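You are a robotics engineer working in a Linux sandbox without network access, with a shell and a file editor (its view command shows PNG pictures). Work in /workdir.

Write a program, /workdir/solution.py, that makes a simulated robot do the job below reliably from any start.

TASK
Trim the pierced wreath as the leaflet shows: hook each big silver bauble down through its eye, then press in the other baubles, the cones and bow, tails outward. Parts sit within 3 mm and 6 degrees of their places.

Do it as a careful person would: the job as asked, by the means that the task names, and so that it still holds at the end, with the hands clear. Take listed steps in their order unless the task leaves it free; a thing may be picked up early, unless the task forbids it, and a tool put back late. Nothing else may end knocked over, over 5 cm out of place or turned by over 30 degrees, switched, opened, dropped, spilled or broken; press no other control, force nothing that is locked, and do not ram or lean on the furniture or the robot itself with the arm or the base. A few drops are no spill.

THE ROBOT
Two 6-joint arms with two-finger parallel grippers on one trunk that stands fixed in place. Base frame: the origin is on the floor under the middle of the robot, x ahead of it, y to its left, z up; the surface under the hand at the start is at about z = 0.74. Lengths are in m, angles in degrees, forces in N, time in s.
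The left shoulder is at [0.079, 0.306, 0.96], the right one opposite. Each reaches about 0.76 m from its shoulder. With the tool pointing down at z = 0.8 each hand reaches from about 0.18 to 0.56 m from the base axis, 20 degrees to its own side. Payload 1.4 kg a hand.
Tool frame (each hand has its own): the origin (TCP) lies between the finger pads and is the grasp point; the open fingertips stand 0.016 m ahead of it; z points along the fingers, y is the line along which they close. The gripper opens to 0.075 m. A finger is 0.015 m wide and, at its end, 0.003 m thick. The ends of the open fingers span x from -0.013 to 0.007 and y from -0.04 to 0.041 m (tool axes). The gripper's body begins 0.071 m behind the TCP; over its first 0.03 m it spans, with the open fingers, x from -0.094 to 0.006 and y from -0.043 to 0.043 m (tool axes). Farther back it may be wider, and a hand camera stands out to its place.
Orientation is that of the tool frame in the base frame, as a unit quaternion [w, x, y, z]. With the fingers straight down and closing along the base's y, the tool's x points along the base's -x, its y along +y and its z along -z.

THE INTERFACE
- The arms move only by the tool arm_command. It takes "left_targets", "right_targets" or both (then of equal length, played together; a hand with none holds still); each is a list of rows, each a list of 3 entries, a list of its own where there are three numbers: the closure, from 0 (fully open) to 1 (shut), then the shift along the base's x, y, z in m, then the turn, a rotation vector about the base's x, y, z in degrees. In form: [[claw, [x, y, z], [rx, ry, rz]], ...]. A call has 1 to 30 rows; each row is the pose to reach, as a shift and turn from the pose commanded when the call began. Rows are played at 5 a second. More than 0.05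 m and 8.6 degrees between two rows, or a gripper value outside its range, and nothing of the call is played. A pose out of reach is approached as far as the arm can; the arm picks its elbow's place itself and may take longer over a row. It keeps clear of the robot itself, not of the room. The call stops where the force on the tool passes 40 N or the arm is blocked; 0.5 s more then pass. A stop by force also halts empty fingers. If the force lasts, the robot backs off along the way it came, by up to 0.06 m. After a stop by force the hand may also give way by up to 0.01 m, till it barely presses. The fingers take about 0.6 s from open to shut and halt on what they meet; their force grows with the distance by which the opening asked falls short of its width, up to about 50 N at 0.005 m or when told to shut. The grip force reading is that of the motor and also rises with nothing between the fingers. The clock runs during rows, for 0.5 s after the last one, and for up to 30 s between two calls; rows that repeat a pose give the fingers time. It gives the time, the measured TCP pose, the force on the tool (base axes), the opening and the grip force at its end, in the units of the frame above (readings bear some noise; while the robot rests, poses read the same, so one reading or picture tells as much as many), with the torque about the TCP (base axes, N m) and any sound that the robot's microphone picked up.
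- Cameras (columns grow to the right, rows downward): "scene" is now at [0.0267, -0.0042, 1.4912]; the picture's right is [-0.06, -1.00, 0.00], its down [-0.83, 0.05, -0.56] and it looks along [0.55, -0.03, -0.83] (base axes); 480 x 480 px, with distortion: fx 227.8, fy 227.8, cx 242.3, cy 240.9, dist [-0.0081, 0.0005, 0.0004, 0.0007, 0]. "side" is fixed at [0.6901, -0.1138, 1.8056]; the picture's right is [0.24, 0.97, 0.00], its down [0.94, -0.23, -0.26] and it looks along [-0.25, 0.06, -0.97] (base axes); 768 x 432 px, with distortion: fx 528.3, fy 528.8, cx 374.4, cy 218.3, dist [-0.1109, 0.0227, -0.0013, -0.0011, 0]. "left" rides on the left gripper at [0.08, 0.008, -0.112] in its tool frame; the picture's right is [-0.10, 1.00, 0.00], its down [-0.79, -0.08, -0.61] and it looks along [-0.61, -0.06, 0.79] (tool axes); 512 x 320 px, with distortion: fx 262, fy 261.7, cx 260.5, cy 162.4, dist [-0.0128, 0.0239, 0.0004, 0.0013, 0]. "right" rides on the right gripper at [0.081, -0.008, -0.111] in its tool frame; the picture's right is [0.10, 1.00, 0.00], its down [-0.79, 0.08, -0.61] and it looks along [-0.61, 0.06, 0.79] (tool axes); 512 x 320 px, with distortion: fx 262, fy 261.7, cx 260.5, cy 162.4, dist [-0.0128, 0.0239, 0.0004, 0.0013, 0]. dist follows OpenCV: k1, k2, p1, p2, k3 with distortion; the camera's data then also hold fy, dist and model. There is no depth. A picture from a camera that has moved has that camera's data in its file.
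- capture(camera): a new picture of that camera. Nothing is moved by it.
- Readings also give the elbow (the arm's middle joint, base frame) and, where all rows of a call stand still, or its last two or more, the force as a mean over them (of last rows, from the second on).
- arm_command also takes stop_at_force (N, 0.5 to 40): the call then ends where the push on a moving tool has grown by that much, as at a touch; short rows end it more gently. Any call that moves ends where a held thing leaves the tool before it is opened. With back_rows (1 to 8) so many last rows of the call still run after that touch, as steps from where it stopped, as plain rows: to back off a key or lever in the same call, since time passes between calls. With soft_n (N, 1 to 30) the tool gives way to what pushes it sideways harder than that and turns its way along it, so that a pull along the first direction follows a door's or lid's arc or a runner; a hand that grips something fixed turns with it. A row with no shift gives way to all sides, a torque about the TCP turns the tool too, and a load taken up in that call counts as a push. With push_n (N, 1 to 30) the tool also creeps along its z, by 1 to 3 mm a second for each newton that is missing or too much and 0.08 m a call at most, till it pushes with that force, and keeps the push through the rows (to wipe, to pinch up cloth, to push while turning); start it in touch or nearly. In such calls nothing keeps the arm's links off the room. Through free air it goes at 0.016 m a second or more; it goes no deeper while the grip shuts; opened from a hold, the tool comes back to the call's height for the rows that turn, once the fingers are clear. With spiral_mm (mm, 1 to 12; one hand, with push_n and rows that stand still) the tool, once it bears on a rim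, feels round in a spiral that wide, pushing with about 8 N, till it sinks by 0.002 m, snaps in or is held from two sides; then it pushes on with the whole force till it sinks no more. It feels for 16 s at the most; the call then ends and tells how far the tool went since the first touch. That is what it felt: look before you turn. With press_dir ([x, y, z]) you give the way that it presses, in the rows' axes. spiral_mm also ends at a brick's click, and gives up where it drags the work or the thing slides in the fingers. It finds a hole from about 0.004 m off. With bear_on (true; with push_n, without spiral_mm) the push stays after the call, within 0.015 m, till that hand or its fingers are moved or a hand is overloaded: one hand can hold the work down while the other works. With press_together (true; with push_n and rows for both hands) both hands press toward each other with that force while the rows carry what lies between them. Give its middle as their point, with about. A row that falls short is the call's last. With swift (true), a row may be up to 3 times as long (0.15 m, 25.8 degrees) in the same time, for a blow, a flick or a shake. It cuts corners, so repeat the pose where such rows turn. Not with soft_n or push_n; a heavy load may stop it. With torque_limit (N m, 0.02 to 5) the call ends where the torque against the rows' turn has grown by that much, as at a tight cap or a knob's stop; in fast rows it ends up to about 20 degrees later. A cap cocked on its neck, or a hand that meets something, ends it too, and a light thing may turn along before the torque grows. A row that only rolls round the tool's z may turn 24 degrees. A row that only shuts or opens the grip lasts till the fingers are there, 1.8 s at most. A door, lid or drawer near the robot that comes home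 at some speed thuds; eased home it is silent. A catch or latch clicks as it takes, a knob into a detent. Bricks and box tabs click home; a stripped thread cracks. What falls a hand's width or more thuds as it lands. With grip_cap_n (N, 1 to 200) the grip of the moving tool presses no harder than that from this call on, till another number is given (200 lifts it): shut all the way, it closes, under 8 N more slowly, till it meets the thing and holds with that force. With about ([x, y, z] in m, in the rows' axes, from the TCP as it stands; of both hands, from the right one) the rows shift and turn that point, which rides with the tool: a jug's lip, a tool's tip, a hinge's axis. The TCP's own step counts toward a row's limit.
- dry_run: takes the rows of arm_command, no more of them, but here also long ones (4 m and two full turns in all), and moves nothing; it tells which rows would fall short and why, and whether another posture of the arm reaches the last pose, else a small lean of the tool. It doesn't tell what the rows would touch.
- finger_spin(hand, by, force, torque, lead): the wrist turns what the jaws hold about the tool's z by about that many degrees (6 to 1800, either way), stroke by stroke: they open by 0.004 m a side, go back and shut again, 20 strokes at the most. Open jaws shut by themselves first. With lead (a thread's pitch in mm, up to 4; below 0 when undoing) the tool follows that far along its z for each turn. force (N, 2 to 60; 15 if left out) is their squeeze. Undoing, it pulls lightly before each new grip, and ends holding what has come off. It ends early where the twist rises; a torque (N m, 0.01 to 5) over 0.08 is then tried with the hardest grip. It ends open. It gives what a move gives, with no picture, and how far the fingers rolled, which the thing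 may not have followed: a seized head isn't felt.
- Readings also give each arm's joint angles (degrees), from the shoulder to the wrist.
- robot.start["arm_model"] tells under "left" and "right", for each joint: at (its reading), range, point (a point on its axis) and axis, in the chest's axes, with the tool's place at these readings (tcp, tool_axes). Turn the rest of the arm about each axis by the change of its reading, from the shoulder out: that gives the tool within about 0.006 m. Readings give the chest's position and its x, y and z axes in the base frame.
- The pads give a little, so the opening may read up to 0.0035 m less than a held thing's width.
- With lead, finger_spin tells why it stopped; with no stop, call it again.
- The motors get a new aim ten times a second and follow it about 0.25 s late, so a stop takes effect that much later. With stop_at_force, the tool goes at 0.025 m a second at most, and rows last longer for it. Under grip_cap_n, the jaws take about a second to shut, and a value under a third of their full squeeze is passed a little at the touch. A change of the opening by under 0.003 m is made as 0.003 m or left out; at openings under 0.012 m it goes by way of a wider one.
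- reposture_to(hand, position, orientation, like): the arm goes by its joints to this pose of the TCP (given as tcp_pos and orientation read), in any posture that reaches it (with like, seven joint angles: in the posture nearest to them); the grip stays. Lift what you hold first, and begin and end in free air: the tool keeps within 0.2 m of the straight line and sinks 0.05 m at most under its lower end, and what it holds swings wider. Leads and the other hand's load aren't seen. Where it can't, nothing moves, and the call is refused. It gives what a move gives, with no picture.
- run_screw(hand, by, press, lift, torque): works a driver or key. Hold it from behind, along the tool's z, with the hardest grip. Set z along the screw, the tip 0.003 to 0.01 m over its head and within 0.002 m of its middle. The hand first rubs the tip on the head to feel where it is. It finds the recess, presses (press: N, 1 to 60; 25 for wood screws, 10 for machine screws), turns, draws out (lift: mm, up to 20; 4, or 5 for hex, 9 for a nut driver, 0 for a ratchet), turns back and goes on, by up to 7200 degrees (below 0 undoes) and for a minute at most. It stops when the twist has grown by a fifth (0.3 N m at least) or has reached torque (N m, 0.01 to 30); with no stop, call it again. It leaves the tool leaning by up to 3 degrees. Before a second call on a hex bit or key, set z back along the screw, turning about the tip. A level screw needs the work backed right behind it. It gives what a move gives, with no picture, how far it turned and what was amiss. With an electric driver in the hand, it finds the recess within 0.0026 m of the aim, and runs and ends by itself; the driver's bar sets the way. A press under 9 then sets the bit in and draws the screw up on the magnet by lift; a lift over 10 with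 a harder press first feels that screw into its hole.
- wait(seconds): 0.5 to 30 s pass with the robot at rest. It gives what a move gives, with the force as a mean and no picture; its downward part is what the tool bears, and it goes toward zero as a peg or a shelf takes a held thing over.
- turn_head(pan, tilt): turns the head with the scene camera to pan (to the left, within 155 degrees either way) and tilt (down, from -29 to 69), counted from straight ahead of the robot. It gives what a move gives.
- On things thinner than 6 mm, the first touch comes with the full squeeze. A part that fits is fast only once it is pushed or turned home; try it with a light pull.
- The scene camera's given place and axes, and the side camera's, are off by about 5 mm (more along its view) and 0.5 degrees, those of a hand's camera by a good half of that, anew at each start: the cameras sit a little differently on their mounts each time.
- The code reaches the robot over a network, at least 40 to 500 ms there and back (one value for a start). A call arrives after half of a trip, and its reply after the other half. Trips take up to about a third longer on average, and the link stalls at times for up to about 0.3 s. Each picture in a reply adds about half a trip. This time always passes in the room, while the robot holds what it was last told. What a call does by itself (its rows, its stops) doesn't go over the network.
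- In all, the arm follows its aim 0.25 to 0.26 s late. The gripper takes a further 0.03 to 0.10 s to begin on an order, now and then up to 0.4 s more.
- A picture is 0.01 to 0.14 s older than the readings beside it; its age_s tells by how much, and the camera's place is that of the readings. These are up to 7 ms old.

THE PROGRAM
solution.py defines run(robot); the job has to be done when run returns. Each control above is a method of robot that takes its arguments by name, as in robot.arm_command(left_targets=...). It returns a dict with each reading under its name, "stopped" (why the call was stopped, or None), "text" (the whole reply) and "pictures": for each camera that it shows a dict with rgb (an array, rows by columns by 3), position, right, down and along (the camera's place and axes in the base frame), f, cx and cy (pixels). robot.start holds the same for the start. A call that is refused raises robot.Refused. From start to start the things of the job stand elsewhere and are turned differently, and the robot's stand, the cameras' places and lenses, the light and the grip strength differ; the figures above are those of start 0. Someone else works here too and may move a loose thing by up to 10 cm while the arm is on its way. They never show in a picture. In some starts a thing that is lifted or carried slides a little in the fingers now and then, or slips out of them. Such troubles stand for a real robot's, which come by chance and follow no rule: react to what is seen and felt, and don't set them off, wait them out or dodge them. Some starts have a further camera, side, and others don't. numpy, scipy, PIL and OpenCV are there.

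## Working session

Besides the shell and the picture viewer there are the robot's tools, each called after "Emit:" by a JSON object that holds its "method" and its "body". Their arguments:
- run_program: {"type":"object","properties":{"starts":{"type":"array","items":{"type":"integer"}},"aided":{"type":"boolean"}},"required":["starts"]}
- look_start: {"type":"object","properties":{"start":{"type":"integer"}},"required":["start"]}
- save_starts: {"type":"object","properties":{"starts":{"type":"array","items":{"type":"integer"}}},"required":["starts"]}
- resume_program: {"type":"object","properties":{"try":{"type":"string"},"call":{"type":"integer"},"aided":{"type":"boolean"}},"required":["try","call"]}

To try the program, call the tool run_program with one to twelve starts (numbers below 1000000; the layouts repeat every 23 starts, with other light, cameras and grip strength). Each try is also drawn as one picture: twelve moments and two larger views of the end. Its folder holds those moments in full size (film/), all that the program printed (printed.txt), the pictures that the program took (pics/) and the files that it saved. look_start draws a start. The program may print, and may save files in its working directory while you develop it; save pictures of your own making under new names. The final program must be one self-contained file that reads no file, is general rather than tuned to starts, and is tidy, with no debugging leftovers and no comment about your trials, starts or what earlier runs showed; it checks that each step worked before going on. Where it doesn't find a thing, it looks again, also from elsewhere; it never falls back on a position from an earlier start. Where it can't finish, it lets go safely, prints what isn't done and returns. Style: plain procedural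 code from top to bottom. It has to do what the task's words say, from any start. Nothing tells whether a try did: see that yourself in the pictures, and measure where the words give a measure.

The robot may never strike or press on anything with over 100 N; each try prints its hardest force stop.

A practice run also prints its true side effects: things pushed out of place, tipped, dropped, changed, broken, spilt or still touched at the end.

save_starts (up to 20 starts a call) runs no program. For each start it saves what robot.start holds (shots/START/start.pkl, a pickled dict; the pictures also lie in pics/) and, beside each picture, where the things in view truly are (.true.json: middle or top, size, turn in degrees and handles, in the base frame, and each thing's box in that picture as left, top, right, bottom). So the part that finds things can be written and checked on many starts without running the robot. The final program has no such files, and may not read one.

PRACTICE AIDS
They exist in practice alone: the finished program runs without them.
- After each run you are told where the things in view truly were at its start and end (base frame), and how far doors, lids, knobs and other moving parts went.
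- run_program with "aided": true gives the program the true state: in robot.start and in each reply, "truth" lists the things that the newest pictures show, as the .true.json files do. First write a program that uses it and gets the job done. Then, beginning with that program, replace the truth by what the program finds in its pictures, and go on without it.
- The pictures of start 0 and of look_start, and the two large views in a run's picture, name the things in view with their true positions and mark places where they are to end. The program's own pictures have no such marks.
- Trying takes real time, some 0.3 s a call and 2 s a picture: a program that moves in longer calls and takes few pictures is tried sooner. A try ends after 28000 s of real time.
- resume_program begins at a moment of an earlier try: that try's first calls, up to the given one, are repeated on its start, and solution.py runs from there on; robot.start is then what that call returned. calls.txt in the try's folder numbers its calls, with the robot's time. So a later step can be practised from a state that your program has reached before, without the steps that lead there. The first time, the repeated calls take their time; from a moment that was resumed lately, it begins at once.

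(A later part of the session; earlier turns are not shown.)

```bash
cd /workdir; cat src/h_plan.py
```

```text
# ---------------------------------------------------------------- planning grips

TIP, TIP_HALF = 16 * MM, 7.2 * MM
PLAY, PASS_PLAY, RELEASE = 4.5 * MM, 6.5 * MM, 2 * MM
APPROACH, STANDOFF = 0.045, 0.06
# How high each part's origin lies over the wreath's top when it is home, and how it lies on the table.
SEATS = {"silver": [0, 0, 22.2], "hook": [9, 0, 15.3], "red": [0, 0, 20.3], "gold": [0, 0, 20.3], "cone": [0, 0, 15.5],
         "bow": [8, 0, 10]}
LYING = {"silver": [], "hook": [turn(0, 90 * DEG), turn(0, -90 * DEG)], "red": [turn(1, 58 * DEG)],
         "gold": [turn(1, 58 * DEG)], "cone": [turn(1, 90 * DEG)], "bow": [turn(1, 26 * DEG)]}
ROUND = ("red", "gold", "cone")
HOOK_HEADING = 126 * DEG
WORK_LIMITS = LIMITS + np.array([[2, 2, 7, 3, 3, 3], [-2, -2, -2, -3, -3, -3]]) * DEG
# Heights over its seat at which a part may be let go, to be pressed home afterwards, and what that costs.
LIFTS = {"hook": [(9 * MM, 6)], "cone": [(9 * MM, 1)]}
# Where the fingertips press on each part, and how far apart, in mm.
POKES = {"hook": ([-2, 0, 6.15], 0), "cone": ([0, 0, 22.5], 9), "red": ([0, 0, 18.7], 16), "gold": ([0, 0, 19.3], 16),
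         "bow": ([-8, 0, 7], 0)}


def seat(kind, angle, spin):
    """The pose of a part that is home in the place at an angle of the wreath, turned by spin."""
    return world.wreath @ pose(polar(HOLE_CIRCLE, angle * DEG)) @ turn(2, spin) @ pose(np.array(SEATS[kind]) * MM)


def goals(place):
    """The poses in which a part may be put in its place, first the one that the leaflet shows.
    A hook that is put in turned another way has to be swung round afterwards."""
    kind, angle = PLACES[place]
    if kind == "silver":
        return seat(kind, angle, heading(polar(1, PLACES[place + 3][1] * DEG) - polar(1, angle * DEG)))[None]
    return seat(kind, angle, angle * DEG)[None] if kind == "bow" else seat(kind, angle, HOOK_HEADING + np.arange(24) * 15 * DEG)


def nearest_goal(part, place):
    """The pose at home that is nearest to a part's."""
    if len(goals(place)) == 1:
        return goals(place)[0]
    R = world.wreath[:3, :3].T @ part.pose[:3, :3]
    return seat(part.kind, PLACES[place][1], np.arctan2(R[1, 0] - R[0, 1], R[0, 0] + R[1, 1]))


def pinches(frames, width, depth, up=None, cost=0.0):
    """Grips that close along the y axes of frames, with the fingertips reaching by depth past their origins."""
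    count = len(frames)
    G = frames @ turn(1, any_angles(count)) @ turn(2, np.pi * random.integers(2, size=count))
    rise = np.tile(-UP, (count, 1)) if up is None else np.array(up) @ G[:, :3, :3]
    rise = rise * -np.sign(rise[:, 2:])
    along = -TIP_HALF * np.clip(rise[:, 0] / 0.42, -1, 1)
    height = random.uniform(*depth, count) * MM - along * rise[:, 0] - TIP_HALF * np.abs(rise[:, 0])
    height -= (width / 2 + PLAY + 3 * MM) * np.abs(rise[:, 1])
    G = G @ pose(-(np.c_[along, np.zeros(count), np.full(count, TIP)] + rise * height[:, None]))
    return G, np.full(count, width), np.full(count, cost)


def at(count, centre, spins, other=None):
    """Upright frames at a point of a part, or between two, in mm, turned by angles from a range in degrees."""
    centres = random.uniform(centre, centre if other is None else other, (count, 3))
    return pose(centres * MM) @ turn(2, random.uniform(*spins, count) * DEG)


def sample_grips(shape):
    """Many tool poses in a part's frame at which it can be pinched, their widths and costs."""
    any_way, along, across, flat, count = (-180, 180), (0, 0), (90, 90), [0, 1, 0], 10000
    if shape.radius:
        sets = [pinches(pose(np.zeros(3), Rotation.random(5 * count, random).as_matrix()), 2 * shape.radius, (6, 11))]
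    elif shape.kind == "cone":
        sets = [pinches(at(4 * count, [0, 0, 0], any_way), 0.0265, (6, 10)),
                pinches(at(count, [0, 0, -25], any_way), 0.0042, (3, 4), cost=0.5)]
    elif shape.kind == "hook":
        sets = [pinches(at(count, [0, 0, -14.5], across, [0, 0, -12]), 0.0194, (3.6, 3.6), flat),
                pinches(at(count // 4, [0, 0, -12], across, [0, 0, -4]), 0.0194, (3.6, 3.6), flat, 0.4),
                pinches(at(count, [-1, 0, 1], along, [2, 0, 1]), 0.0079, (1.5, 4))]
    else:
        sets = [pinches(at(count, [-8, 0, 0], across), 0.0195, (2, 4), UP)]
    return (np.concatenate(column) for column in zip(*sets))


def useful_grips(part, ends):
    """Grips at which the fingers meet only what they are to hold, many of which suit where the part is or belongs.
    The bow may first be pinched askew; it then squares itself to the fingers."""
    poses, widths, costs = sample_grips(part.shape)
    askew = random.uniform(-15, 15, len(poses)) * (part.kind == "bow") * random.integers(2, size=len(poses))
    firsts = poses @ pose(TIP * UP) @ turn(0, askew * DEG) @ pose(-TIP * UP + np.abs(askew[:, None]) * UP * -0.07 * MM)
    chosen = [random.permutation(len(poses))[:2000]]
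    for rest, G in ((part.pose, firsts), (ends[0], poses), (ends[len(ends) // 2], poses)):
        chosen.append(random.permutation(reachable(part, rest[None], G)[2])[:400])
    g = np.unique(np.concatenate(chosen))
    for G, gap, room in ((poses, 0, -1.5 * MM), (firsts, 2 * PLAY, 0)):
        hand = placed(G[g], hand_spheres(widths[g] + gap))
        distance = distance_to_spheres(hand[..., :3].reshape(-1, 3), part.shape.spheres).reshape(len(g), -1)
        g = g[(distance - hand[..., 3]).min(1) > room]
    return Record(poses=poses[g], firsts=firsts[g], widths=widths[g], costs=costs[g] + np.abs(askew[g]) / 12,
                  rough=(part.kind == "hook") & (np.abs(poses[g, 1, 1]) < 0.9))


def support(points):
    """The height of the wreath, board or table under each point, and how far that is within the space for loose parts."""
    corners = np.array(list(itertools.product((-1, 1), (-1, 1), (0,))))
    things = [carry(world.boxes[name][0], corners * world.boxes[name][1]) for name in BOARDS]
    things += [part.pose[:3, 3] for part in world.parts if not part.holder]
    things.append(carry(world.wreath, polar(0.16, np.arange(12) * 30 * DEG)))
    hull = cv2.convexHull(np.vstack(things)[:, :2].astype(np.float32))
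    heights = np.full(len(points), TABLE)
    within = np.array([cv2.pointPolygonTest(hull, (float(x), float(y)), True) for x, y in points[:, :2]])
    for name in BOARDS:
        local = carry(inverse(world.boxes[name][0]), points)[:, :2]
        inside = (BOARDS[name][1] - np.abs(local)).min(1)
        hollow = norm(local[:, None] - DIMPLES).min(1) - BORES["silver"] if name == "left" else 1
        heights[inside > 0], within[inside > 0] = BOARD_TOP, np.minimum(inside, hollow)[inside > 0]
    on_wreath = np.abs(norm(points[:, :2] - world.wreath[:2, 3]) - HOLE_CIRCLE) < 0.023
    heights[on_wreath], within[on_wreath] = WREATH_TOP, 0
    return heights, within


def stations(part):
    """Poses in which a part can be set down to be taken anew: in a free place of the wreath, or lying."""
    kind, shape = part.kind, part.shape
    taken = np.array([other.pose[:3, 3] for other in world.parts if other is not part]).reshape(-1, 3)
    spins = np.arange(24) * 15 * DEG
    poses = [seat(kind, angle, spins + random.uniform()) for host, angle in PLACES if host == kind == "silver"
             and (norm(taken - carry(world.wreath, polar(HOLE_CIRCLE, angle * DEG)[None])) > 0.03).all()]
    if kind == "silver" and not part.holder:
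        poses.append(pose(part.pose[:3, 3]) @ turn(2, spins))
    lyings = LYING[kind]
    if kind in ("red", "gold") and part.pose[2, 2] < 0:
        lyings = lyings + [turn(1, np.arccos(part.pose[2, 2]) - 45 * DEG)]
    for lying in lyings:
        count = 4000
        T = turn(2, any_angles(count)) @ lying @ turn(2, any_angles(count) * (kind in ROUND))
        T[:, :2, 3] = world.wreath[:2, 3] + random.uniform([-0.25, -0.48], [0.2, 0.4], (count, 2))
        heights, within = support(T[:, :3, 3])
        ends = support(carry(T, shape.marks[:1])[:, 0])
        T[:, 2, 3] = heights - (carry(lying, shape.spheres[:, :3])[:, 2] - shape.spheres[:, 3]).min()
        T = T[(within > 0.004 + shape.core * (heights > TABLE)) & (ends[0] == heights) & (ends[1] > 0)]
        T = T[room_of(placed(shifted(T, 0.015 * UP), shape.spheres), part, 0.02) > 0.0145]
        far = np.max([norm((T[:, :3, 3] - arm.shoulder)[:, :2]) for arm in world.arms.values()], 0)
        poses.append(T[np.argsort(far * random.uniform(1, 1.8, len(T)))[:200 // len(lyings)]])
    return np.concatenate(poses + [np.zeros((0, 4, 4))])


def room_of(spheres, part, far):
    """How far each set of spheres keeps from everything but the table and the given part, up to about far."""
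    distance = distance_to_room(spheres[..., :3].reshape(-1, 3), part_spheres(part), far + spheres[..., 3].max(initial=0))
    return (distance.reshape(spheres.shape[:-1]) - spheres[..., 3]).min(-1)


def strain(q):
    """The cost of working at the joint angles q: endless at the joints' limits."""
    room = joint_room(q, WORK_LIMITS)
    return np.where(room > 0, np.maximum(1 - room / (12 * DEG), 0) ** 2, np.inf)


def link_room(arm, q, part):
    """How much room an arm has above its hand at the joint angles q, up to 2 cm."""
    links = link_spheres(arm, np.nan_to_num(q))
    return np.minimum(room_of(links, part, 0.02), (links[..., 2] - links[..., 3]).min(-1) - TABLE)


def hand_room(hand, part, fingers, low):
    """How much room sets of the hand's spheres have; fingertips that reach low down may touch what the part lies on."""
    tips, body = hand[:, fingers] + np.multiply.outer(low, [0, 0, 0.006, 0])[:, None], hand[:, ~fingers] + [0, 0, 0, 0.004]
    return np.min([np.minimum((spheres[..., 2] - spheres[..., 3]).min(1) - TABLE, room_of(spheres, part, 0.006))
                   for spheres in (tips, body)], 0)


def by_legs(part, width):
    return part.kind == "hook" and width > 0.01


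def lies_low(part, rests):
    return (part.kind == "hook") & (np.abs(rests[..., 2, 1]) > 0.9)


def crowding(arm, part, rests, grips, widths, play):
    """The further cost of grips for what the hand comes near, there and on its way in and out."""
    T, room, effort = rests @ grips, np.full(len(grips), 0.006), np.zeros(len(grips))
    for out, up in ((0, 0), (0.008, 0), (APPROACH, 0), (0.018, 0), (0.03, 0), (0, 0.02), (0, 0.045)):
        live = np.flatnonzero((room > 0.5 * MM) & np.isfinite(effort))
        if not len(live):
            break
        poses = shifted(T[live], up * way_up(T[live]) + out * way_out(T[live]))
        q = joints_for(arm, poses)
        effort[live] = np.maximum(effort[live], strain(q))
        if out in (0, APPROACH):
            room[live] = np.minimum(room[live], link_room(arm, q, part) - 0.008)
        hand = placed(poses, hand_spheres(widths[live] + 2 * play[live] * (not up)))
        room[live] = np.minimum(room[live], hand_room(hand, part, hand_spheres(0)[:, 2] > -0.04, lies_low(part, rests[live])))
        if out:
            own = placed(inverse(rests[live]), hand)
            distance = distance_to_spheres(own[..., :3].reshape(-1, 3), part.shape.spheres).reshape(len(live), -1)
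            room[live] *= (distance - own[..., 3]).min(1) > -0.5 * MM
    return np.where(room > 0.5 * MM, 2 * (1 - room / 0.006) ** 2 + effort, np.inf)


HAND_CORNERS = np.vstack([BODY_POINTS[[0, 4, 25, 29, -2, -1]], np.array([[-96, 20, -51, 3], [-96, -20, -51, 3],
                                                                         [-30, 0, -10, 0]]) * MM])


def reachable(part, rests, grips):
    """The arms, rests and grips that go together by a quick check, and the cost of each such set."""
    corners = placed(grips, HAND_CORNERS)
    heights = np.einsum("ri,gci->rgc", rests[:, 2, :3], corners[..., :3]) + rests[:, 2, 3, None, None] - corners[..., 3]
    steep = rests[:, 2, :3] @ grips[:, :3, 2].T < -np.where(lies_low(part, rests), 0.8, 0.4)[:, None]
    r, g = np.nonzero((heights.min(2) > TABLE) & steep)
    tools, slant_cost = rests[r] @ grips[g], np.where(lies_low(part, rests[r]), 6, 0.6)
    costs = np.array([strain(backward(arm, tools) - arm.errors[:6]) for arm in world.arms.values()])
    some = np.flatnonzero(np.isfinite(costs).any(0))
    room = hand_room(placed(tools[some], HAND_CORNERS), part, HAND_CORNERS[:, 2] > -0.04, lies_low(part, rests[r[some]]))
    costs[:, some[room < 0.5 * MM]] = np.inf
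    a, e = np.nonzero(np.isfinite(costs))
    return a, r[e], g[e], costs[a, e] + 1 + slant_cost[e] * (1 + tools[e, 2, 2]) + random.uniform(0, 0.05, len(e))


def meetings(arm, spot):
    """Tool poses low over the middle of the table, many over a spot, at which an arm can offer a part to the other."""
    T = pose(random.uniform([0.26, -0.2, 0.83], [0.52, 0.2, 0.96], (40000, 3))) @ downward(40000, 85 * DEG)
    T[::2, :2, 3] = random.normal(spot[:2, 3], 0.035, (20000, 2))
    return T[strain(backward(arm, T)) < 0.5]


def distance_to_fingers(points, gap):
    """How far points in the tool frame are from the fingers at an opening."""
    x, y, z = np.moveaxis(points, -1, 0)
    y, front, thickness = np.abs(y) - gap / 2, np.interp(z, FINGER_Z, FINGER_FRONT), np.interp(z, FINGER_Z, FINGER_THICKNESS)
    outside = np.array([np.maximum(0.7 * (front - x), x - FINGER_BACK), np.maximum(-y, y - thickness), z - TIP])
    return np.sqrt((np.maximum(outside, 0) ** 2).sum(0)) + np.minimum(outside.max(0), 0)


def room_between(relative, given, taken):
    """How much room two hands leave each other on a part. The taking one is at the poses relative to the giving one,
    and the two hold the part by the given and taken widths."""
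    bodies = placed(relative, BODY_POINTS)
    distance = distance_to_spheres(bodies[..., :3].reshape(-1, 3), BODY_POINTS).reshape(len(bodies), -1)
    rooms = [(distance - bodies[..., 3]).min(1) - 0.015]
    for gaps in ((given, taken), (given, taken + 2 * PASS_PLAY), (given + 2 * RELEASE, taken)):
        for T, (own, other) in ((relative, gaps), (inverse(relative), gaps[::-1])):
            hand = placed(T, hand_spheres(other))
            rooms.append((distance_to_fingers(hand[..., :3], own[:, None]) - 1.5 * hand[..., 3]).min(1))
    return np.min(rooms, 0)


# A part's way is sought in a graph. Its nodes are each arm's grips and then the poses in which the part may rest:
# first where it is, then where it may end. On an edge it is taken, put down or passed from hand to hand.
EDGE = np.dtype([("tail", int), ("head", int), ("cost", float), ("lift", float), ("checked", bool)])


def add_edges(graph, tails, heads, costs, lift=0.0):
    edges = np.zeros(len(costs), EDGE)
    edges["tail"], edges["head"], edges["cost"], edges["lift"] = tails, heads, costs, lift
    graph.edges = np.concatenate([graph.edges, edges])


def add_rests(graph, which, taking, putting, lift=0.0, toll=0.0):
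    """Add the edges on which the part is taken from some of its rests, or put there."""
    grips = graph.grips.poses if putting else graph.grips.firsts
    for some in np.array_split(which, len(which) // 25 + 1):
        a, r, g, costs = reachable(graph.part, shifted(graph.rests[some], lift * UP), grips)
< truncated lines 261-372 >
...aker = grip_at(edge["head"]) if edge["head"] < 2 * size else None
    leg.rest, leg.lift, leg.home = rests[max(edge["head"] - 2 * size, 0)], edge["lift"], edge["head"] in graph.goals
    return leg


def plan_meeting(part, taker):
    """Joint angles at which a held part can be taken over by the other hand; best where it can be picked up if it falls:
    a hook on the bare board, anything else in the ring."""
    giver, spots = part.holder, np.array([world.wreath] + [world.boxes["left"][0]] * (part.kind == "hook"))
    T = np.concatenate([meetings(giver, spot) for spot in spots])
    arms = [giver, giver, taker.arm, taker.arm]
    tools = [tool @ pose(-out * UP) for tool in (T, T @ part.in_hand @ taker.grip) for out in (0, STANDOFF)]
    q = np.array([joints_for(arm, tool) for arm, tool in zip(arms, tools)])
    centres = (T @ part.in_hand)[:, :3, 3]
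    aside = norm(centres[:, None, :2] - spots[:, :2, 3])
    aside = 8 * np.minimum(aside, 0.08) + 2 * aside - 0.3 * np.arange(len(spots))
    costs = strain(q).sum(0) + 6 * centres[:, 2] + aside.min(1)
    costs += 0.1 * np.nan_to_num(joint_distance(giver.q, q[0]))
    some = np.argsort(costs)[:min(np.isfinite(costs).sum(), 800)]
    bodies = [arm_spheres(arm, angles[some], 0.04) for arm, angles in zip(arms, q)]
    spheres = np.concatenate(bodies, 1)
    apart = np.min([(norm(one[:, :, None, :3] - other[:, None, :len(LINK_POINTS), :3]) - one[:, :, None, 3]
                     - other[:, None, :len(LINK_POINTS), 3]).min((1, 2)) for one, other in (bodies[::2], bodies[2::-2])], 0)
    room = np.min([room_of(spheres, part, 0.03), (spheres[..., 2] - spheres[..., 3]).min(1) - TABLE, apart - 0.015], 0)
    if room.max(initial=0) < 0.018:
        raise Trouble(f"there is no room to pass the {part.kind} part on")
    return q[0, some[np.argmin(costs[some] + 300 * np.maximum(0.03 - room, 0))]]


def plan_poke(part, rest):
    """The best way to press on the top of a part with the fingertips, down to a rest."""
    top, gap = POKES[part.kind]
    pokes, widths, _ = pinches(at(3000, top, (-180, 180)), gap * MM, (0, 0), UP)
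    arms, (a, _, g, costs) = list(world.arms.values()), reachable(part, rest[None], pokes)
    costs += 3 * (1 + pokes[g, 2, 2])
    for i, arm in enumerate(arms):
        own = a == i
        costs[own] += crowding(arm, part, rest[None][0 * g[own]], pokes[g[own]], widths[g[own]], 0 * g[own])
    if not np.isfinite(costs).any():
        raise Trouble(f"there is no room to press on the {part.kind} part")
    return Record(arm=arms[a[costs.argmin()]], grip=pokes[g[costs.argmin()]], width=gap * MM)


# ---------------------------------------------------------------- planning to swing a hook

FINGERTIPS = np.array([[x, side * np.interp(z, FINGER_Z, FINGER_THICKNESS), z] for z in np.arange(17) * MM for side in (-1, 0, 1)
                       for x in np.linspace(np.interp(z, FINGER_Z, FINGER_FRONT), FINGER_BACK, 8)])


def swing_left(part, place):
    """By how much a hook in its place has yet to be swung about its long leg, on the side away from its bauble."""
    home = goals(place)[0]
    bauble = heading(goals(place - 3)[0, :3, 3] - carry(home, part.shape.marks)[0])
    now, wanted = ((heading(T[:3, 0]) - bauble) % (2 * np.pi) for T in (part.pose, home))
    return wanted - now


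def swung(part, angle):
    return part.pose @ pose(part.shape.marks[0]) @ turn(2, angle) @ pose(-part.shape.marks[0])


def beside_bead(hook, sense, leans, spins):
    """Tool poses at which the shut fingertips meet the outer end of an upright hook's bead, so as to swing it in a sense
    (+1 or -1). The tool is spun from the hook's axes by spins, and then leant by leans."""
    R = (leans @ hook @ spins)[:, :3, :3]
    x, y, z = np.moveaxis(FINGERTIPS @ np.swapaxes(hook[:3, :3].T @ R, 1, 2), -1, 0)
    rise = -4 * MM - z.min(1)
    ahead = np.where(z + rise[:, None] < 6 * MM, sense * y, -1)
    out = (3 * MM - x + ahead).max(1) - ahead.max(1)
    aside = (ahead + np.interp(x + out[:, None], [5 * MM, 7 * MM], [3.95 * MM, 0.7 * MM])).max(1)
    return pose(carry(hook, np.c_[out, -sense * aside, rise]), R)


def plan_swing(part, angle):
    """The best way for the fingertips to swing a seated hook by an angle, or by as much of it as there is room for."""
    sense, options, count = np.sign(angle), [], 3000
    for share in (1, 0.6, 0.3):
        leans = pose(np.zeros(3), rotation(polar(random.uniform(0, 65, count) * DEG, any_angles(count))))
        spins = turn(2, (sense * random.uniform(10, 35, count) + 90 * random.integers(4, size=count)) * DEG) @ turn(1, np.pi)
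        hooks = swung(part, np.r_[0, np.linspace(0, share * angle, int(share * abs(angle) / (20 * DEG)) + 2)])
        paths = np.array([beside_bead(hook, sense, leans, spins) for hook in hooks])
        paths[0] = shifted(paths[0], -6 * MM * sense * hooks[0, :3, 1])
        hidden = np.maximum(-sense * paths[-1, :, :3, 0] @ hooks[-1, :3, 1], 0)
        for arm in world.arms.values():
            costs = strain(joints_for(arm, paths)).max(0)
            for hook, T in zip(hooks, paths):
                if len(k := np.flatnonzero(np.isfinite(costs))):
                    costs[k] = np.maximum(costs[k], crowding(arm, part, hook[None][0 * k], inverse(hook) @ T[k], 0.0 * k, 0 * k))
            k = np.argmin(costs := costs + 2 * (1 - leans[:, 2, 2]) + 2 * hidden + 4 * (1 - share))
            options.append(Record(arm=arm, grip=inverse(part.pose) @ paths[0, k], lean=leans[[k]], spin=spins[[k]],
                                  angle=share * angle, cost=costs[k]))
    print("  swing by %.0f" % (angle / DEG), [(round(float(option.cost), 1), round(np.arccos(option.lean[0, 2, 2]) / DEG)) for option in options])  #D
    best = min(options, key=lambda option: option.cost)
    if np.isinf(best.cost):
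        raise Trouble("there is no room to swing the hook")
    return best


# ---------------------------------------------------------------- planning strokes

STROKES = np.arange(1, 10) * 0.01


def openness(part, centres):
    """How well spots suit a part that is to be gripped: near an arm, with room for the hand and safely on the table."""
    far = np.min([norm((centres - arm.shoulder)[:, :2]) for arm in world.arms.values()], 0)
    room = sum(distance_to_room(centres + height * UP, part_spheres(part), enough) for height, enough in ((0.005, 0.05), (0.11, 0.11)))
    return room - 2 * np.maximum(far - 0.48, 0) - 4 * np.maximum(far - 0.58, 0) + np.minimum(support(centres)[1], 0) * 0.3


def grip_costs(part, rests):
    """The cost of the best grip found on a part at each of the rests, up to 4."""
    grips, least = useful_grips(part, rests), np.full(len(rests), 4.0)
    for some in np.array_split(np.arange(len(rests)), len(rests) // 25 + 1):
        a, r, g, costs = reachable(part, rests[some], grips.firsts)
        tried = random.uniform(size=len(r)) * np.bincount(r)[r] < 25
        for i, arm in enumerate(world.arms.values()):
            if (own := tried & (a == i)).any():
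                further = crowding(arm, part, rests[some[r[own]]], grips.firsts[g[own]], grips.widths[g[own]], PLAY + 0 * g[own])
                np.minimum.at(least, some[r[own]], costs[own] + further)
    return least


def stands_up(part):
    """Whether a part is a hook that stands on a narrow side of its bead."""
    return part.kind == "hook" and abs(part.pose[2, 1]) < 0.4


def sample_strokes(part, arm, gap):
    """Tool poses at which the fingertips stand just short of a lying part, and level directions in which they meet it."""
    own, tips = placed(part.pose, part.shape.spheres), hand_spheres(gap)[hand_spheres(0)[:, 2] > -0.012]
    ground, top = (own[:, 2] - own[:, 3]).min(), (own[:, 2] + own[:, 3]).max()
    T, count = downward(50000, 68 * DEG), 50000
    for narrowly in (False, True):
        T, ways = pose(np.zeros(3), T[random.integers(len(T), size=count), :3, :3]), polar(1, any_angles(count))
        heights = random.uniform(0.1, 0.7, count) * (top - ground)
        if part.kind == "hook":
            heights[:] = 2.5 * MM * is_on_wreath(part.pose)
        if stands_up(part):
            ways[::2] = unit(part.pose[:3, 1] * [1, 1, 0]) * random.choice([-1, 1], (count // 2, 1))
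            heights[::2] = 8 * MM + random.uniform(0, max(top - ground - 0.015, 0), count // 2)
        ends = carry(T, tips[tips[:, 2] == TIP, :3])
        spots = own[random.integers(len(own), size=count) * random.integers(2, size=count), :2] - ways[:, :2] * part.shape.core
        spots += random.normal(size=(count, 2)) * (0.5 * part.shape.core + 0.004) - ends[..., :2].mean(1)
        T[:, :3, 3] = np.c_[spots, ground + heights - ends[..., 2].min(1)]
        k = np.flatnonzero(np.isfinite(strain(joints_for(arm, T))))
        corners = placed(T[k], HAND_CORNERS)
        k = k[np.minimum(room_of(corners, part, 0.006), (corners[..., 2] - corners[..., 3]).min(1) - TABLE) > 3 * MM]
        if narrowly:
            before, after = (distance_to_fingers(carry(inverse(T[k]), own[:, :3] - run * ways[k, None]), gap) - own[:, 3]
                             for run in (0, 5 * MM))
            k = k[(before.min(1) > 2 * MM) & (after.min(1) < MM)]
            raised = 6 * MM * UP * (part.kind == "hook")
            k = k[np.min([room_of(placed(shifted(T[k], run * ways[k] + raised), tips), part, 0.006) for run in (0, 0.015)], 0) > MM]
        T, ways = T[k], ways[k]
        if not len(k):
            break
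    return T, ways


def pushed(part, T, ways, gap):
    """The poses of a lying part after strokes of each length, which start at the tool poses T, and whether no finger
    has ridden over it by then. A hook that lies flat swings about its bead; anything else just slides."""
    spheres, rows = placed(pose(np.zeros(3), part.pose[:3, :3]), part.shape.spheres), np.arange(len(T))
    shifts, spins, rests, sound = np.zeros((len(T), 3)), np.zeros(len(T)), [], [np.ones(len(T), bool)]
    gyration, gap = (4.7 * MM if part.kind == "hook" and not stands_up(part) else 1) ** 2, gap or -0.004
    for step in range(1, 25 * len(STROKES) + 1):
        levers = carry(turn(2, spins), spheres[:, :3])
        local = (levers + (part.pose[:3, 3] + shifts - T[:, :3, 3] - ways * step * STROKES[0] / 25)[:, None]) @ T[:, :3, :3]
        k = (distance_to_fingers(local, gap) - spheres[:, 3]).argmin(1)
        nearest = distance_to_fingers(local[rows, k], gap)
        slope = (distance_to_fingers(local[rows, k, None] + 1e-5 * T[:, :3, :3], gap) - nearest[:, None]) / 1e-5
        depth, normal = np.maximum(spheres[k, 3] - nearest, 0), unit(slope * [1, 1, 0])
        swing, tangent = np.cross(UP, levers[rows, k] - normal * spheres[k, 3:]), np.cross(UP, normal)
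        sticking = ways - swing * (dot(swing, ways) / (gyration + dot(swing, swing)))[:, None]
        force = normal + tangent * np.clip(dot(sticking, tangent) / np.maximum(dot(sticking, normal), 1e-3), -0.4, 0.4)[:, None]
        torque = dot(swing, force) / gyration
        size = depth / np.maximum(1 + torque * dot(swing, normal), 0.5)
        shifts, spins = shifts + force * size[:, None], spins + torque * size
        sound[-1] &= (depth == 0) | (np.abs(unit(slope)[:, 2]) < 0.9)
        if step % 25 == 0:
            rests.append(nudged(part.pose, np.c_[shifts, np.outer(spins, UP)]))
            sound.append(sound[-1].copy())
    return np.array(rests), np.array(sound[:-1])


def outcomes(part, T, ways, gap):
    """The poses that strokes of each length leave a part in, as aimed and a little to either side, and what they gain.
    A hook that stands up topples if it is pushed on a face."""
    sides, ways = np.multiply.outer([0, -1.5 * MM, 1.5 * MM], np.cross(UP, ways)), np.tile(ways, (3, 1))
    rests, sound = pushed(part, shifted(T, sides).reshape(-1, 4, 4), ways, gap)
    topples = stands_up(part) & (np.abs(ways @ unit(part.pose[:3, 1] * [1, 1, 0])) > 0.99999)
    moved = norm(difference(rests, part.pose) * np.repeat([1, 0.01], 3)) > np.where(topples, 0.021, 0.005)
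    rests[:, topples] = nudged(part.pose, np.c_[0.012 * ways - 2 * MM * UP, np.cross(UP, ways) * 90 * DEG])[topples]
    flat, raised = rests.reshape(-1, 4, 4), pose(0.005 * UP)
    room = room_of(placed(raised @ flat, part.shape.spheres), part, 0.004).reshape(sound.shape)
    kept = np.minimum(room_of(placed(raised @ part.pose[None], part.shape.spheres), part, 0.004), 0.002) - 0.002
    level = (support(flat[:, :3, 3])[0] == support(part.pose[None, :3, 3])[0]).reshape(sound.shape)
    sound &= np.logical_and.accumulate((room > kept) & level) & moved
    gains = (openness(part, flat[:, :3, 3]) - openness(part, part.pose[None, :3, 3])).reshape(sound.shape) + 0.1 * topples
    gains = np.where(sound, gains, -np.inf).reshape(len(STROKES), 3, -1)
    return np.moveaxis(rests.reshape(len(STROKES), 3, -1, 4, 4), 1, 2), (gains.mean(1) + gains.min(1)) / 2


def plan_stroke(part):
    """A stroke of the fingertips that pushes or draws a lying part to where it is easier to grip, or None."""
    gap, options = 0.013 * (part.kind in ("red", "gold")), []
    for arm in world.arms.values():
        T, ways = sample_strokes(part, arm, gap)
        if not len(T):
            continue
        promise = openness(part, part.pose[:3, 3] + 0.025 * ways)
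        k = np.argsort(-promise - random.uniform(size=len(T)) * np.ptp(promise))[:1000]
        T, ways = T[k], ways[k]
        rests, gains = outcomes(part, T, ways, gap)
        costs, grips = np.zeros(len(T)), inverse(part.pose) @ T
        for s, length in enumerate([0, *STROKES]):
            k = np.flatnonzero(np.isfinite(costs) & (gains[max(s - 1, 0):].max(0) > -0.01))
            costs[k] = np.maximum(costs[k], crowding(arm, part, shifted(part.pose, length * ways[k]), grips[k], np.full(len(k), gap), 0 * k))
            gains[s - 1] -= (0.003 * costs + 0.1 * length + 0.01 * (1 + T[:, 2, 2])) if s else 0
        print("  strokes", arm.name, len(T), np.isfinite(gains).any(0).sum(), (gains > 0).any(0).sum(), "best %.3f" % gains.max())  #D
        for k in np.argsort(-gains.max(0))[:25]:
            s = gains[:, k].argmax()
            options.append(Record(arm=arm, grip=grips[k], width=gap, shift=STROKES[s] * ways[k], rests=rests[s, k], gain=gains[s, k]))
    options = sorted([option for option in options if option.gain > -0.02], key=lambda option: -option.gain)[:30]
    if not options:
        return None
    costs = grip_costs(part, np.concatenate([part.pose[None]] + [option.rests for option in options]))
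    gains = np.array([option.gain for option in options]) + 0.04 * (costs[0] - costs[1:].reshape(-1, 3).mean(1))
    best = options[gains.argmax()]
    print("  stroke", best.arm.name, "gain %.3f %.3f tilt %.0f" % (best.gain, gains.max(), np.arccos(-(part.pose @ best.grip)[2, 2]) / DEG), best.shift * 1e3, "to", difference(best.rests, part.pose)[:, [0, 1, 5]].ravel() * np.tile([1e3, 1e3, 1 / DEG], 3), "grip cost %.1f" % costs[0], costs[1:].reshape(-1, 3)[gains.argmax()])  #D
    return best
```

```bash
cd /workdir; cat src/f_find.py src/g_hands.py
```

```text
# ---------------------------------------------------------------- finding the parts

def blob_rays(shape, view):
    """Rays through the spots in a picture that look most like the shape."""
    likeness = cue(view, shape.materials[0])
    size = shape.core * view.focal[0] / (view.pose[2, 3] - TABLE) * 0.45
    blobs = cv2.GaussianBlur(likeness, (0, 0), size) - 0.8 * cv2.GaussianBlur(likeness, (0, 0), 2 * size)
    peaks = np.argwhere((blobs == cv2.dilate(blobs, np.ones((9, 9)))) & (blobs > 0.06))
    peaks = peaks[np.argsort(-blobs[tuple(peaks.T)])[:8]]
    return rays(view, peaks[:, ::-1]) if len(peaks) else np.zeros((0, 3))


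def likely_centres(shape, views):
    """Distinct points over the table at which the views agree on a blob like the shape, and their votes."""
    heights, centres = TABLE + shape.core / 2 + np.arange(0, 0.065, 0.004), []
    for view in views:
        sight = blob_rays(shape, view)
        sight = sight[sight[:, 2] < -0.3]
        centres += list((view.pose[:3, 3] + sight * (heights[:, None, None] - view.pose[2, 3]) / sight[:, 2:]).reshape(-1, 3))
    centres = np.array(centres).reshape(-1, 3)
    centres = centres[(np.abs(centres - world.wreath[:3, 3]) < [0.36, 0.58, 1]).all(1)]
    above = np.minimum(distance_to_room(centres, [], 0.1), centres[:, 2] - TABLE)
    centres = centres[(above > shape.core / 3 - 0.004) & (above < 0.04)]
    hollows = carry(world.boxes["left"][0], np.c_[DIMPLES, np.full(3, 0.053)])[:3 * (shape.kind == "silver")]
    centres = np.vstack([hollows, centres])
    merit, chosen = votes(shape, views, centres) + 0.1 * (np.arange(len(centres)) < len(hollows)), []
    for i in np.argsort(-merit):
        if merit[i] > 0.08 and (norm(centres[chosen, :2] - centres[i, :2]) > shape.core + 0.012).all():
            chosen.append(i)
    return centres[chosen], merit[chosen]


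def best_views(views, centre, count=4):
    """The nearest views that show a point."""
    views = [view for view in views if seen(view, centre[None])[0]
             and unhidden(view.pose[:3, 3], centre[None] + 0.01 * UP)[0]]
    return sorted(views, key=lambda view: norm(view.pose[:3, 3] - centre))[:count]


def new_part(kind, T):
    return Record(kind=kind, shape=SHAPES[kind], pose=T, holder=None, in_hand=None, views=[], place=None, presses=0,
                  snapped=False, doubted=False, failures=0, strokes=0)


def part_at(place):
    return next((part for part in world.parts if part.place == place), None)


def share_met(fit):
    """How much of a part's outline was found where the fit has it."""
    return fit.met.sum() / (fit.expected.sum() + 20)


def missing(kind):
    return sum(place == kind for place, _ in PLACES) - sum(part.kind == kind for part in world.parts)


def is_new(part):
    """Whether a part lies apart from the known ones, and is no mere drawing on the leaflet."""
    centre, others = part.pose[:3, 3], [other for other in world.parts if other is not part and not other.holder]
    return (all(norm(centre - other.pose[:3, 3]) > 0.4 * (part.shape.core + other.shape.core) + 0.008 for other in others)
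            and distance_to_box(centre, world.boxes["leaflet"]) > part.shape.radius - 0.016)


def find_parts(views):
    """Add the missing parts that the views show clearly; gives those that they only hint at, likeliest first."""
    doubtful = []
    for kind in ("red", "gold", "bow", "silver", "cone", "hook"):
        found = []
        for centre, vote in zip(*likely_centres(SHAPES[kind], views)) if missing(kind) else ():
            part = new_part(kind, pose(centre))
            if len(found) < missing(kind) + 4 and is_new(part) and (near := best_views(views, centre)):
                fit = search_part(part, near, centre)
                part.pose = fit.pose
                found.append((share_met(fit) + vote / 2, part))
        for merit, part in sorted(found, key=lambda pair: -pair[0]):
            print("  candidate", kind, part.pose[:3, 3] * 1e3, "%.2f" % merit, missing(kind), is_new(part))  #D
            if missing(kind) and is_new(part):
                (world.parts if merit > CLEAR.get(kind, 0.9) else doubtful).append(part)
    return doubtful


CLEAR = {"silver": 1.02, "hook": 0.85}


def look_closely(part):
    """A picture of a part from near by, and from a new side from which its stem, legs or eye show well."""
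    shape, choices = part.shape, []
    marks = carry(part.pose, np.vstack([np.linspace(shape.root, shape.marks[0], 4), shape.marks[1:]])) + 2 * MM * UP
    points = np.vstack([marks, part.pose[:3, 3] + 0.004 * UP])
    centre = (points[-1] + marks.mean(0)) / 2
    own, others = placed(part.pose, shape.spheres[shape.spheres[:, 3] > 0.01]), part_spheres(part)
    for arm in world.arms.values():
        q, cameras = standpoints(arm, centre, 0.12 + 2 * shape.core, 0.4, 55 * DEG)
        eyes = cameras[:, :3, 3]
        shown = (sample(arm.view.free, project(arm.view, points, cameras)) > 0.99) * (0.6 + 0.4 * plain_behind(eyes, points))
        shown[:, :-1] *= np.array([in_sight(mark, eyes, own) for mark in marks]).T
        merit = -norm(eyes - centre) / 0.05 - 1.5 * is_parked(arm)
        if part.views:
            earlier = unit(np.array([view.pose[:3, 3] for view in part.views]) - centre)
            merit += 4 * np.minimum(norm(unit(eyes - centre)[:, None] - earlier).min(1), 0.6)
        best = safe_ones(arm, q, merit + 7 * shown.mean(1), 100)
        shown = [(shown[i] * unhidden(eyes[i], points, others)).mean() for i in best]
        if len(best):
            choices.append((arm, q[best], merit[best] + 7 * np.array(shown)))
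    for arm, q, merit in sorted(choices, key=lambda choice: -choice[2].max()):
        try:
            make_way(arm, q[merit.argmax()])
            part.views = part.views[-3:] + [look_from_best(arm, q, merit)]
        except Trouble as trouble:
            print(trouble)
            continue
        if is_on_wreath(part.pose):
            register(part.views[-1])
        return
    raise Trouble(f"the {part.kind} part cannot be looked at")


def settled(shape, T):
    """A fitted pose laid exactly on the table or a board, where it nearly is so, and the right way up."""
    if shape.kind == "hook" and abs(T[2, 1]) > np.cos(12 * DEG):
        T = nudged(T, np.r_[0, 0, 0, np.cross(T[:3, 1] * np.sign(T[2, 1]), UP)])
    if shape.kind == "silver":
        T = max(T, T @ EYE @ turn(2, np.pi) @ inverse(EYE), key=lambda alike: alike[2, 2])
    spheres = placed(T, shape.spheres)
    gap = (spheres[:, 2] - spheres[:, 3]).min() - support(T[None, :3, 3])[0][0]
    return shifted(T, -gap * UP) if abs(gap) < 2.5 * MM else T


def examine(part):
    """Look at a part till its pose is certain; tells whether it is there at all."""
    shape, known, part.views = part.shape, part.pose, []
    look_closely(part)
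    for count in range(2, 7):
        look_closely(part)
        fit = search_part(part, part.views, part.pose[:3, 3], [known] + [part.pose] * (part.pose is not known))
        proof = proof_of(shape, fit)
        print("  examine", part.kind, fit.pose[:3, 3] * 1e3, "z", fit.pose[:3, 2], fit.met, fit.expected, "proof %.0f" % proof, dev_truth(part))  #D
        if share_met(fit) < 0.45:
            if count > 2:
                dev_mark("lost", part, fit.pose)  #D
                return False
            continue
        foreseen = norm(carry(fit.pose, shape.marks[:1]) - carry(part.pose, shape.marks[:1]))[0] < 6 * MM
        part.pose = settled(shape, fit.pose)
        if part.kind in ("red", "gold") and proof < 8 and fit.pose[2, 3] > BOARD_TOP + 0.015 and count > 2:
            part.pose = pose(fit.pose[:3, 3])
            break
        if part.kind == "cone" and share_met(fit) > 0.55 and fit.pose[2, 2] > 0.95 and not fit.expected[1]:
            break
        if share_met(fit) > 0.6 and proof > (9 if foreseen else 18) and fit.met[1:].sum() > 0.5 * fit.expected[1:].sum():
            break
    return share_met(fit) >= 0.45


def check_neighbours(part):
    """Make sure in the close pictures of a part that the loose parts around it are still where they were."""
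    for other in list(world.parts):
        if other is not part and other.place is None and not other.holder and norm(other.pose[:3, 3] - part.pose[:3, 3]) < 0.15:
            fit = fit_part(other, part.views, other.pose, spring(0.002, 0.05), (5, 3, 2))
            if len(fit.matches) > 1 and share_met(fit) > 0.6:
                other.pose = fit.pose
            elif fit.expected.sum() > 100 and share_met(fit) < 0.25:
                print("  neighbour gone", other.kind, other.pose[:3, 3], fit.met, fit.expected)  #D
                forget(other)
    find_parts(part.views)


def adopt_parts(views, most):
    """Add the missing parts that the views show, with a close look at some of those that they only hint at."""
    for part in find_parts(views)[:most]:
        if missing(part.kind) and is_new(part) and examine(part) and is_new(part):
            world.parts.append(part)


def forget(part):
    world.parts = [other for other in world.parts if other is not part]


def search_table(arms):
    """Survey the table on the given arms' sides, find the boards and then all parts that are missing."""
    views, world.floor = [], TABLE + 0.08
    try:
        for arm in world.arms.values():
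            park(arm)
        overview = look()
        for arm in arms:
            own = survey(arm)
            find_board(arm.name, [overview] + own)
            views += own
            park(arm)
    finally:
        world.floor = TABLE
    adopt_parts(views, 12)


def check_boards(views):
    """Make sure that the boards show where they are thought to be, or else find them anew."""
    for name in BOARDS:
        edges = np.concatenate([board_edges(name, view) for view in views])
        if (~edges).sum() > 0.15 * len(edges) + 4 and not world.boards_sure:
            print("  board edges", len(edges), edges.sum())  #D
            world.boards_sure = True
            search_table([world.arms[name]])
            raise Trouble(f"the {name} board was not where it had been")


# ---------------------------------------------------------------- fine moves

# Joints stick and then slip, the elbow by several millimetres, so near the work it is kept still.
JOINT_SETS = np.array(list(itertools.product((False, True), repeat=6)))[1:]
SLIP = np.array([0.06, 0.15, 0.4, 0.14, 0.17, 0.12])
SHOULDER, ELBOW = np.eye(6)[1], np.eye(6)[2]
PINCH = np.array([0, 0, 0.01])


def way_up(T):
    """Straight up from a pose, or slanting forward where the trunk hangs over it."""
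    return unit(UP + np.multiply.outer(between(T[..., 0, 3], 0.23, 0.19), [0.7, 0, 0]))


def way_out(T):
    """The steepest direction in which the open fingers at the tool pose T can leave what lies between them."""
    return unit(way_up(T) - T[..., :3, 1] * (T[..., :3, 1] * way_up(T)).sum(-1, keepdims=True))


def creep(arm, waypoints):
    """Pass through close joint waypoints. Moving joints are led by their friction, which is learnt on the spot;
    the aims of the others are put in the middle of it, so that they do not slip."""
    goal = waypoints[-1]
    moving = np.abs(goal - arm.q) > 0.03 * DEG
    way = (np.sign(goal - arm.q) * moving).astype(int)
    goal, joints = goal + 0.8 * (way - arm.lean) * moving * UNLOADED * BACKLASH, np.arange(6)
    lead = friction_lag(arm, goal, way * [1.1, 1.15, 1, 1, 0.9, 0.9]) + arm.leads[way, joints]
    aims = [arm.aim]
    for q in [*waypoints[:-1], goal]:
        aims += ramp(arm, aims[-1], np.where(moving, q, arm.q) + lead, 0.4)
    play(arm, aims[1:] + aims[-1:] * 3)
    arm.way = way
    arm.leads[way, joints] += np.clip(0.8 * (goal - arm.q), -0.3 * DEG, 0.5 * DEG) * moving


def miss_at(arm, goal, point):
    """The step from the tool to the pose goal, taken at a point that is given in the tool frame."""
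    return difference(goal @ pose(point), tool_of(arm) @ pose(point))


def leverage(arm, q, point):
    """How a point of the tool moves and turns with each joint."""
    return jacobian(arm, q, carry(true_tool(arm, q), point[None])[0])


def steer(arm, goal, point, across=0.6 * MM, along=2 * MM):
    """Bring a point of the tool finely to a pose, moving only the joints that are worth it.
    It may miss by so much across and along the arc on which the shoulder moves it."""
    arc = unit(leverage(arm, arm.q, point)[:3, 1])
    weights = np.eye(6) * 2 / DEG
    weights[:3, :3] = 2 * (np.eye(3) / across + np.outer(arc, arc) * (1 / along - 1 / across))
    for _ in range(10):
        miss = weights @ miss_at(arm, goal, point)
        if norm(miss[:3]) < 2 and norm(miss[3:]) < 3.5:
            return True
        A = weights @ leverage(arm, arm.q, point) * DEG
        parts = A * JOINT_SETS[:, None, :]
        steps = np.linalg.solve(np.swapaxes(parts, 1, 2) @ parts + 2 * np.eye(6), (miss @ parts)[..., None])[..., 0]
        costs = ((steps @ A.T - miss) ** 2).sum(1) + 2 * (steps ** 2).sum(1) + JOINT_SETS @ (SLIP ** 2 * (A ** 2).sum(0))
        creep(arm, [arm.q + steps[costs.argmin()] * DEG])
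    return False


def elbow_still(arm, q, goal, point):
    """Joint angles near q, with the same elbow, that put a point of the tool where the pose goal has it."""
    weights = np.repeat([1 / (0.3 * MM), 1 / DEG], 3)
    for _ in range(4):
        miss = difference(goal @ pose(point), true_tool(arm, q, arm.lean) @ pose(point)) * weights
        q = q + np.linalg.lstsq(leverage(arm, q, point) * weights[:, None] * (1 - ELBOW), miss, rcond=None)[0]
    return q, norm(miss)


def glide(arm, goal, point=PINCH, step=0.005):
    """Move a point of the tool on a straight line to a pose nearby, with the elbow still if that will do."""
    start = tool_of(arm) @ pose(point)
    change = difference(goal @ pose(point), start)
    count = int(max(norm(change[:3]) / step, norm(change[3:]) * 0.1 / step)) + 1
    poses = nudged(start, np.linspace(0, 1, count + 1)[:, None] * change) @ pose(-point)
    if elbow_still(arm, arm.q, goal, point)[1] < 1.6:
        line = np.array([elbow_still(arm, arm.q, T, point)[0] for T in poses])
    else:
        line = joints_for(arm, poses, arm.lean)
    if joint_room(line).min() < -DEG:
        raise Trouble(f"the {arm.name} arm cannot go straight on")
    creep(arm, line[1:] - line[0] + arm.q)


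def joints_at(arm, goal):
    q = joints_for(arm, goal, arm.lean)
    if np.isnan(q).any():
        raise Trouble(f"the {arm.name} arm does not reach")
    return q


def short_of(arm, goal, point, shift):
    """The pose, off the pose goal by a shift, from which the tool gets there with the elbow still."""
    q, turned = elbow_still(arm, joints_at(arm, goal), shifted(goal, shift), point)
    return true_tool(arm, q, arm.lean) if turned < 4 and joint_room(q) > 0 else shifted(goal, shift)


def on_arc(arm, goal, point, rise):
    """The pose, higher than the pose goal by rise, from which the shoulder alone lowers the tool there."""
    q = joints_at(arm, goal)
    return true_tool(arm, q + SHOULDER * rise / leverage(arm, q, point)[2, 1], arm.lean)


def sink(arm, goal, point):
    """Lower the tool by the shoulder alone, gently, to the height of the pose goal; gives how far it stays above."""
    for _ in range(3):
        above = -miss_at(arm, goal, point)[2]
        if above > 0.4 * MM:
            creep(arm, [arm.q - SHOULDER * above / leverage(arm, arm.q, point)[2, 1]])
    return -miss_at(arm, goal, point)[2]


def aim_to_press(arm, q, force, point):
    """The aim at which the soft joints, at the angles q, press with a force at a point of the tool."""
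    give = leverage(arm, q, point)[:3].T @ force / STIFFNESS
    return np.clip(q + give + friction_lag(arm, q, np.clip(give / DEG, -1, 1)), *LIMITS)


def bear(arm, force, point, peak=None):
    """Press with a force at a point of the tool, after a short push with the force peak if one is given."""
    arm.way, arm.leads = np.zeros(6), np.minimum(np.abs(arm.leads), 0.3 * DEG) * np.sign(arm.leads)
    aims, pace = [arm.aim], 0.3 if peak is None else 0.6
    for push in [force] if peak is None else [peak, force]:
        aims += ramp(arm, aims[-1], aim := aim_to_press(arm, arm.q, push, point), pace) + [aim] * 3
    play(arm, aims[1:])


def relax(arm):
    """Take all force off the tool."""
    bear(arm, np.zeros(3), np.zeros(3))
```

```bash
cd /workdir; sed -n 255,378p src/h_plan.py
```

```text
def add_rests(graph, which, taking, putting, lift=0.0, toll=0.0):
    """Add the edges on which the part is taken from some of its rests, or put there."""
    grips = graph.grips.poses if putting else graph.grips.firsts
    for some in np.array_split(which, len(which) // 25 + 1):
        a, r, g, costs = reachable(graph.part, shifted(graph.rests[some], lift * UP), grips)
        hands, rests = a * graph.size + g, 2 * graph.size + some[r]
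        if taking:
            add_edges(graph, rests, hands, costs + graph.grips.costs[g])
        if putting:
            swings = norm(difference(graph.rests[some], graph.rests[1])[r, 3:]) * (graph.part.kind == "hook")
            tolls = toll + 3 * graph.grips.rough[g] + 1.2 * (swings > DEG) + swings / 2
            add_edges(graph, hands, rests, costs + tolls * np.isin(rests, graph.goals), lift)


def add_passes(graph):
    """Add edges on which the part is passed on, from grips that are easy to come by to grips that lead on well."""
    edges, size = graph.edges, graph.size
    graph.meetings = [meetings(arm, world.wreath)[:300] for arm in world.arms.values()]
    hands, outer = np.minimum(edges["tail"], edges["head"]), is_outer(graph)
    for group in itertools.product((hands < size, hands >= size), (edges["tail"] == hands, edges["head"] == hands)):
        check_edges(graph, random.permutation(np.flatnonzero(outer & group[0] & group[1] & ~edges["checked"]))[:250])
    behind, ahead = (cost[:2 * size].reshape(2, size) for cost in costs_to_ends(graph, edges[edges["checked"] | ~outer]))
    for a in (0, 1):
        orders = [np.argsort(cost)[:np.isfinite(cost).sum()] for cost in (behind[a], ahead[1 - a])]
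        given, taken = (np.r_[order[:50], random.permutation(order[50:])[:40]] for order in orders)
        cosines = np.einsum("aik,bik->kab", graph.grips.poses[given, :3, :3], graph.grips.poses[taken, :3, :3])
        i, j = np.nonzero((np.abs(cosines[1]) < 0.6) & (np.abs(cosines[2]) < 0.55))
        add_edges(graph, a * size + given[i], (1 - a) * size + taken[j], 1.2 + 3 * graph.grips.rough[taken[j]] + cosines[2, i, j] ** 2)


def is_outer(graph):
    """Which edges take the part from where it is or put it where it may end."""
    rests = np.maximum(graph.edges["tail"], graph.edges["head"]) - 2 * graph.size
    return (rests >= 0) & (rests <= len(graph.goals))


def check_edges(graph, which):
    """Add to the costs of edges for what the hands come near."""
    edges, grips, size = graph.edges[which], graph.grips, graph.size
    hands, rests = np.minimum(edges["tail"], edges["head"]), np.maximum(edges["tail"], edges["head"]) - 2 * size
    taking, g = edges["head"] == hands, hands % size
    for a, arm in enumerate(world.arms.values()):
        if (own := (rests >= 0) & (hands // size == a)).any():
            poses = np.where(taking[own, None, None], grips.firsts[g[own]], grips.poses[g[own]])
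            edges["cost"][own] += crowding(arm, graph.part, shifted(graph.rests[rests[own]], edges["lift"][own, None] * UP),
                                           poses, grips.widths[g[own]], np.where(taking[own], PLAY, RELEASE))
        if (own := (rests < 0) & (edges["tail"] // size == a)).any():
            given, taken = edges["tail"][own] % size, edges["head"][own] % size
            relative = inverse(grips.poses[given]) @ grips.poses[taken]
            room = room_between(relative, grips.widths[given], grips.widths[taken])
            reached = (strain(backward(other_arm(arm), graph.meetings[a] @ relative[:, None])) < 0.5).mean(1)
            costs = 3 * np.maximum(1 - room / 0.008, 0) ** 2 + np.maximum(1 - reached / 0.06, 0)
            edges["cost"][own] += np.where((room > 3 * MM) & (reached > 0.015), costs, np.inf)
    edges["checked"] = True
    graph.edges[which] = edges


def costs_to_ends(graph, edges):
    """The cost of the cheapest way from the start to each node, and from each node to a goal, in eight steps at most."""
    behind, ahead = np.full((2, 2 * graph.size + len(graph.rests)), np.inf)
    behind[graph.start], ahead[graph.goals] = 0, 0
    tails, heads, costs = (np.ascontiguousarray(edges[key]) for key in ("tail", "head", "cost"))
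    for _ in range(8):
        np.minimum.at(behind, heads, behind[tails] + costs)
        np.minimum.at(ahead, tails, ahead[heads] + costs)
    return behind, ahead


def cheapest(graph):
    """The edges of the cheapest way through the graph. Only those of the most promising ways are checked for room."""
    edges = graph.edges
    for _ in range(100):
        behind, ahead = costs_to_ends(graph, edges)
        through = behind[edges["tail"]] + edges["cost"] + ahead[edges["head"]]
        best = through < ahead[graph.start] + 1e-6
        if edges["checked"][best].all():
            return edges[best][np.unique(behind[edges["tail"][best]], return_index=True)[1]]
        urgency = np.where(edges["checked"], np.inf, through - 0.7 * is_outer(graph) - 100 * best)
        batch = np.argsort(urgency)[:120]
        check_edges(graph, batch[np.isfinite(urgency[batch])])
    return edges[:0]


def plan(part, ends):
    """The cheapest way to bring a part to one of the poses ends: the grip in which it is carried first,
    and the rest or the other hand's grip to which that leads. None if there is no way."""
    arms, grips = list(world.arms.values()), useful_grips(part, ends)
    rests, size = np.concatenate([part.pose[None], ends, stations(part)]), len(grips.poses)
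    graph = Record(part=part, grips=grips, rests=rests, size=size, start=2 * size, edges=np.zeros(0, EDGE),
                   goals=2 * size + 1 + np.arange(len(ends)))
    if part.holder:
        grips.poses[0] = grips.firsts[0] = inverse(part.in_hand)
        grips.widths[0], grips.rough[0] = part.width, by_legs(part, part.width)
        graph.start = size * (part.holder is arms[1])
    else:
        add_rests(graph, np.array([0]), True, False)
    for lift, toll in [(0, 0), *LIFTS.get(part.kind, ())]:
        add_rests(graph, 1 + np.arange(len(ends)), False, True, lift, toll)
    way = cheapest(graph)
    for enough, by_stations in ((3.6, False), (5.4, True)):
        if not len(way) or way["cost"].sum() > enough - bool(part.holder):
            if by_stations:
                add_rests(graph, np.arange(1 + len(ends), len(rests)), True, True)
            add_passes(graph)
            way = cheapest(graph)
    print("  plan cost %.2f" % way["cost"].sum(), "edges", len(graph.edges), "legs", [(("LR"[e["head"] // size], round(grips.widths[e["head"] % size] * 1e3)) if e["head"] < 2 * size else ("put", round(e["lift"] * 1e3))) + ((round(np.arccos(-(rests[max(e["head"], e["tail"]) - 2 * size] @ grips.poses[min(e["head"], e["tail"]) % size])[2, 2]) / DEG),) if max(e["head"], e["tail"]) >= 2 * size else ("pass",)) + (round(float(e["cost"]), 1),) for e in way])  #D
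    if not len(way):
        print("  no plan", "at start", np.isfinite(graph.edges["cost"][graph.edges["tail"] == graph.start]).sum(), "at goal", np.isfinite(graph.edges["cost"][np.isin(graph.edges["head"], graph.goals)]).sum())  #D
        return None

    def grip_at(node):
        return Record(arm=arms[node // size], grip=grips.firsts[node % size], squared=grips.poses[node % size],
                      width=grips.widths[node % size])

    edge = way[0 if part.holder else 1]
    leg = grip_at(edge["tail"])
    leg.taker = grip_at(edge["head"]) if edge["head"] < 2 * size else None
    leg.rest, leg.lift, leg.home = rests[max(edge["head"] - 2 * size, 0)], edge["lift"], edge["head"] in graph.goals
    return leg


def plan_meeting(part, taker):
    """Joint angles at which a held part can be taken over by the other hand; best where it can be picked up if it falls:
```

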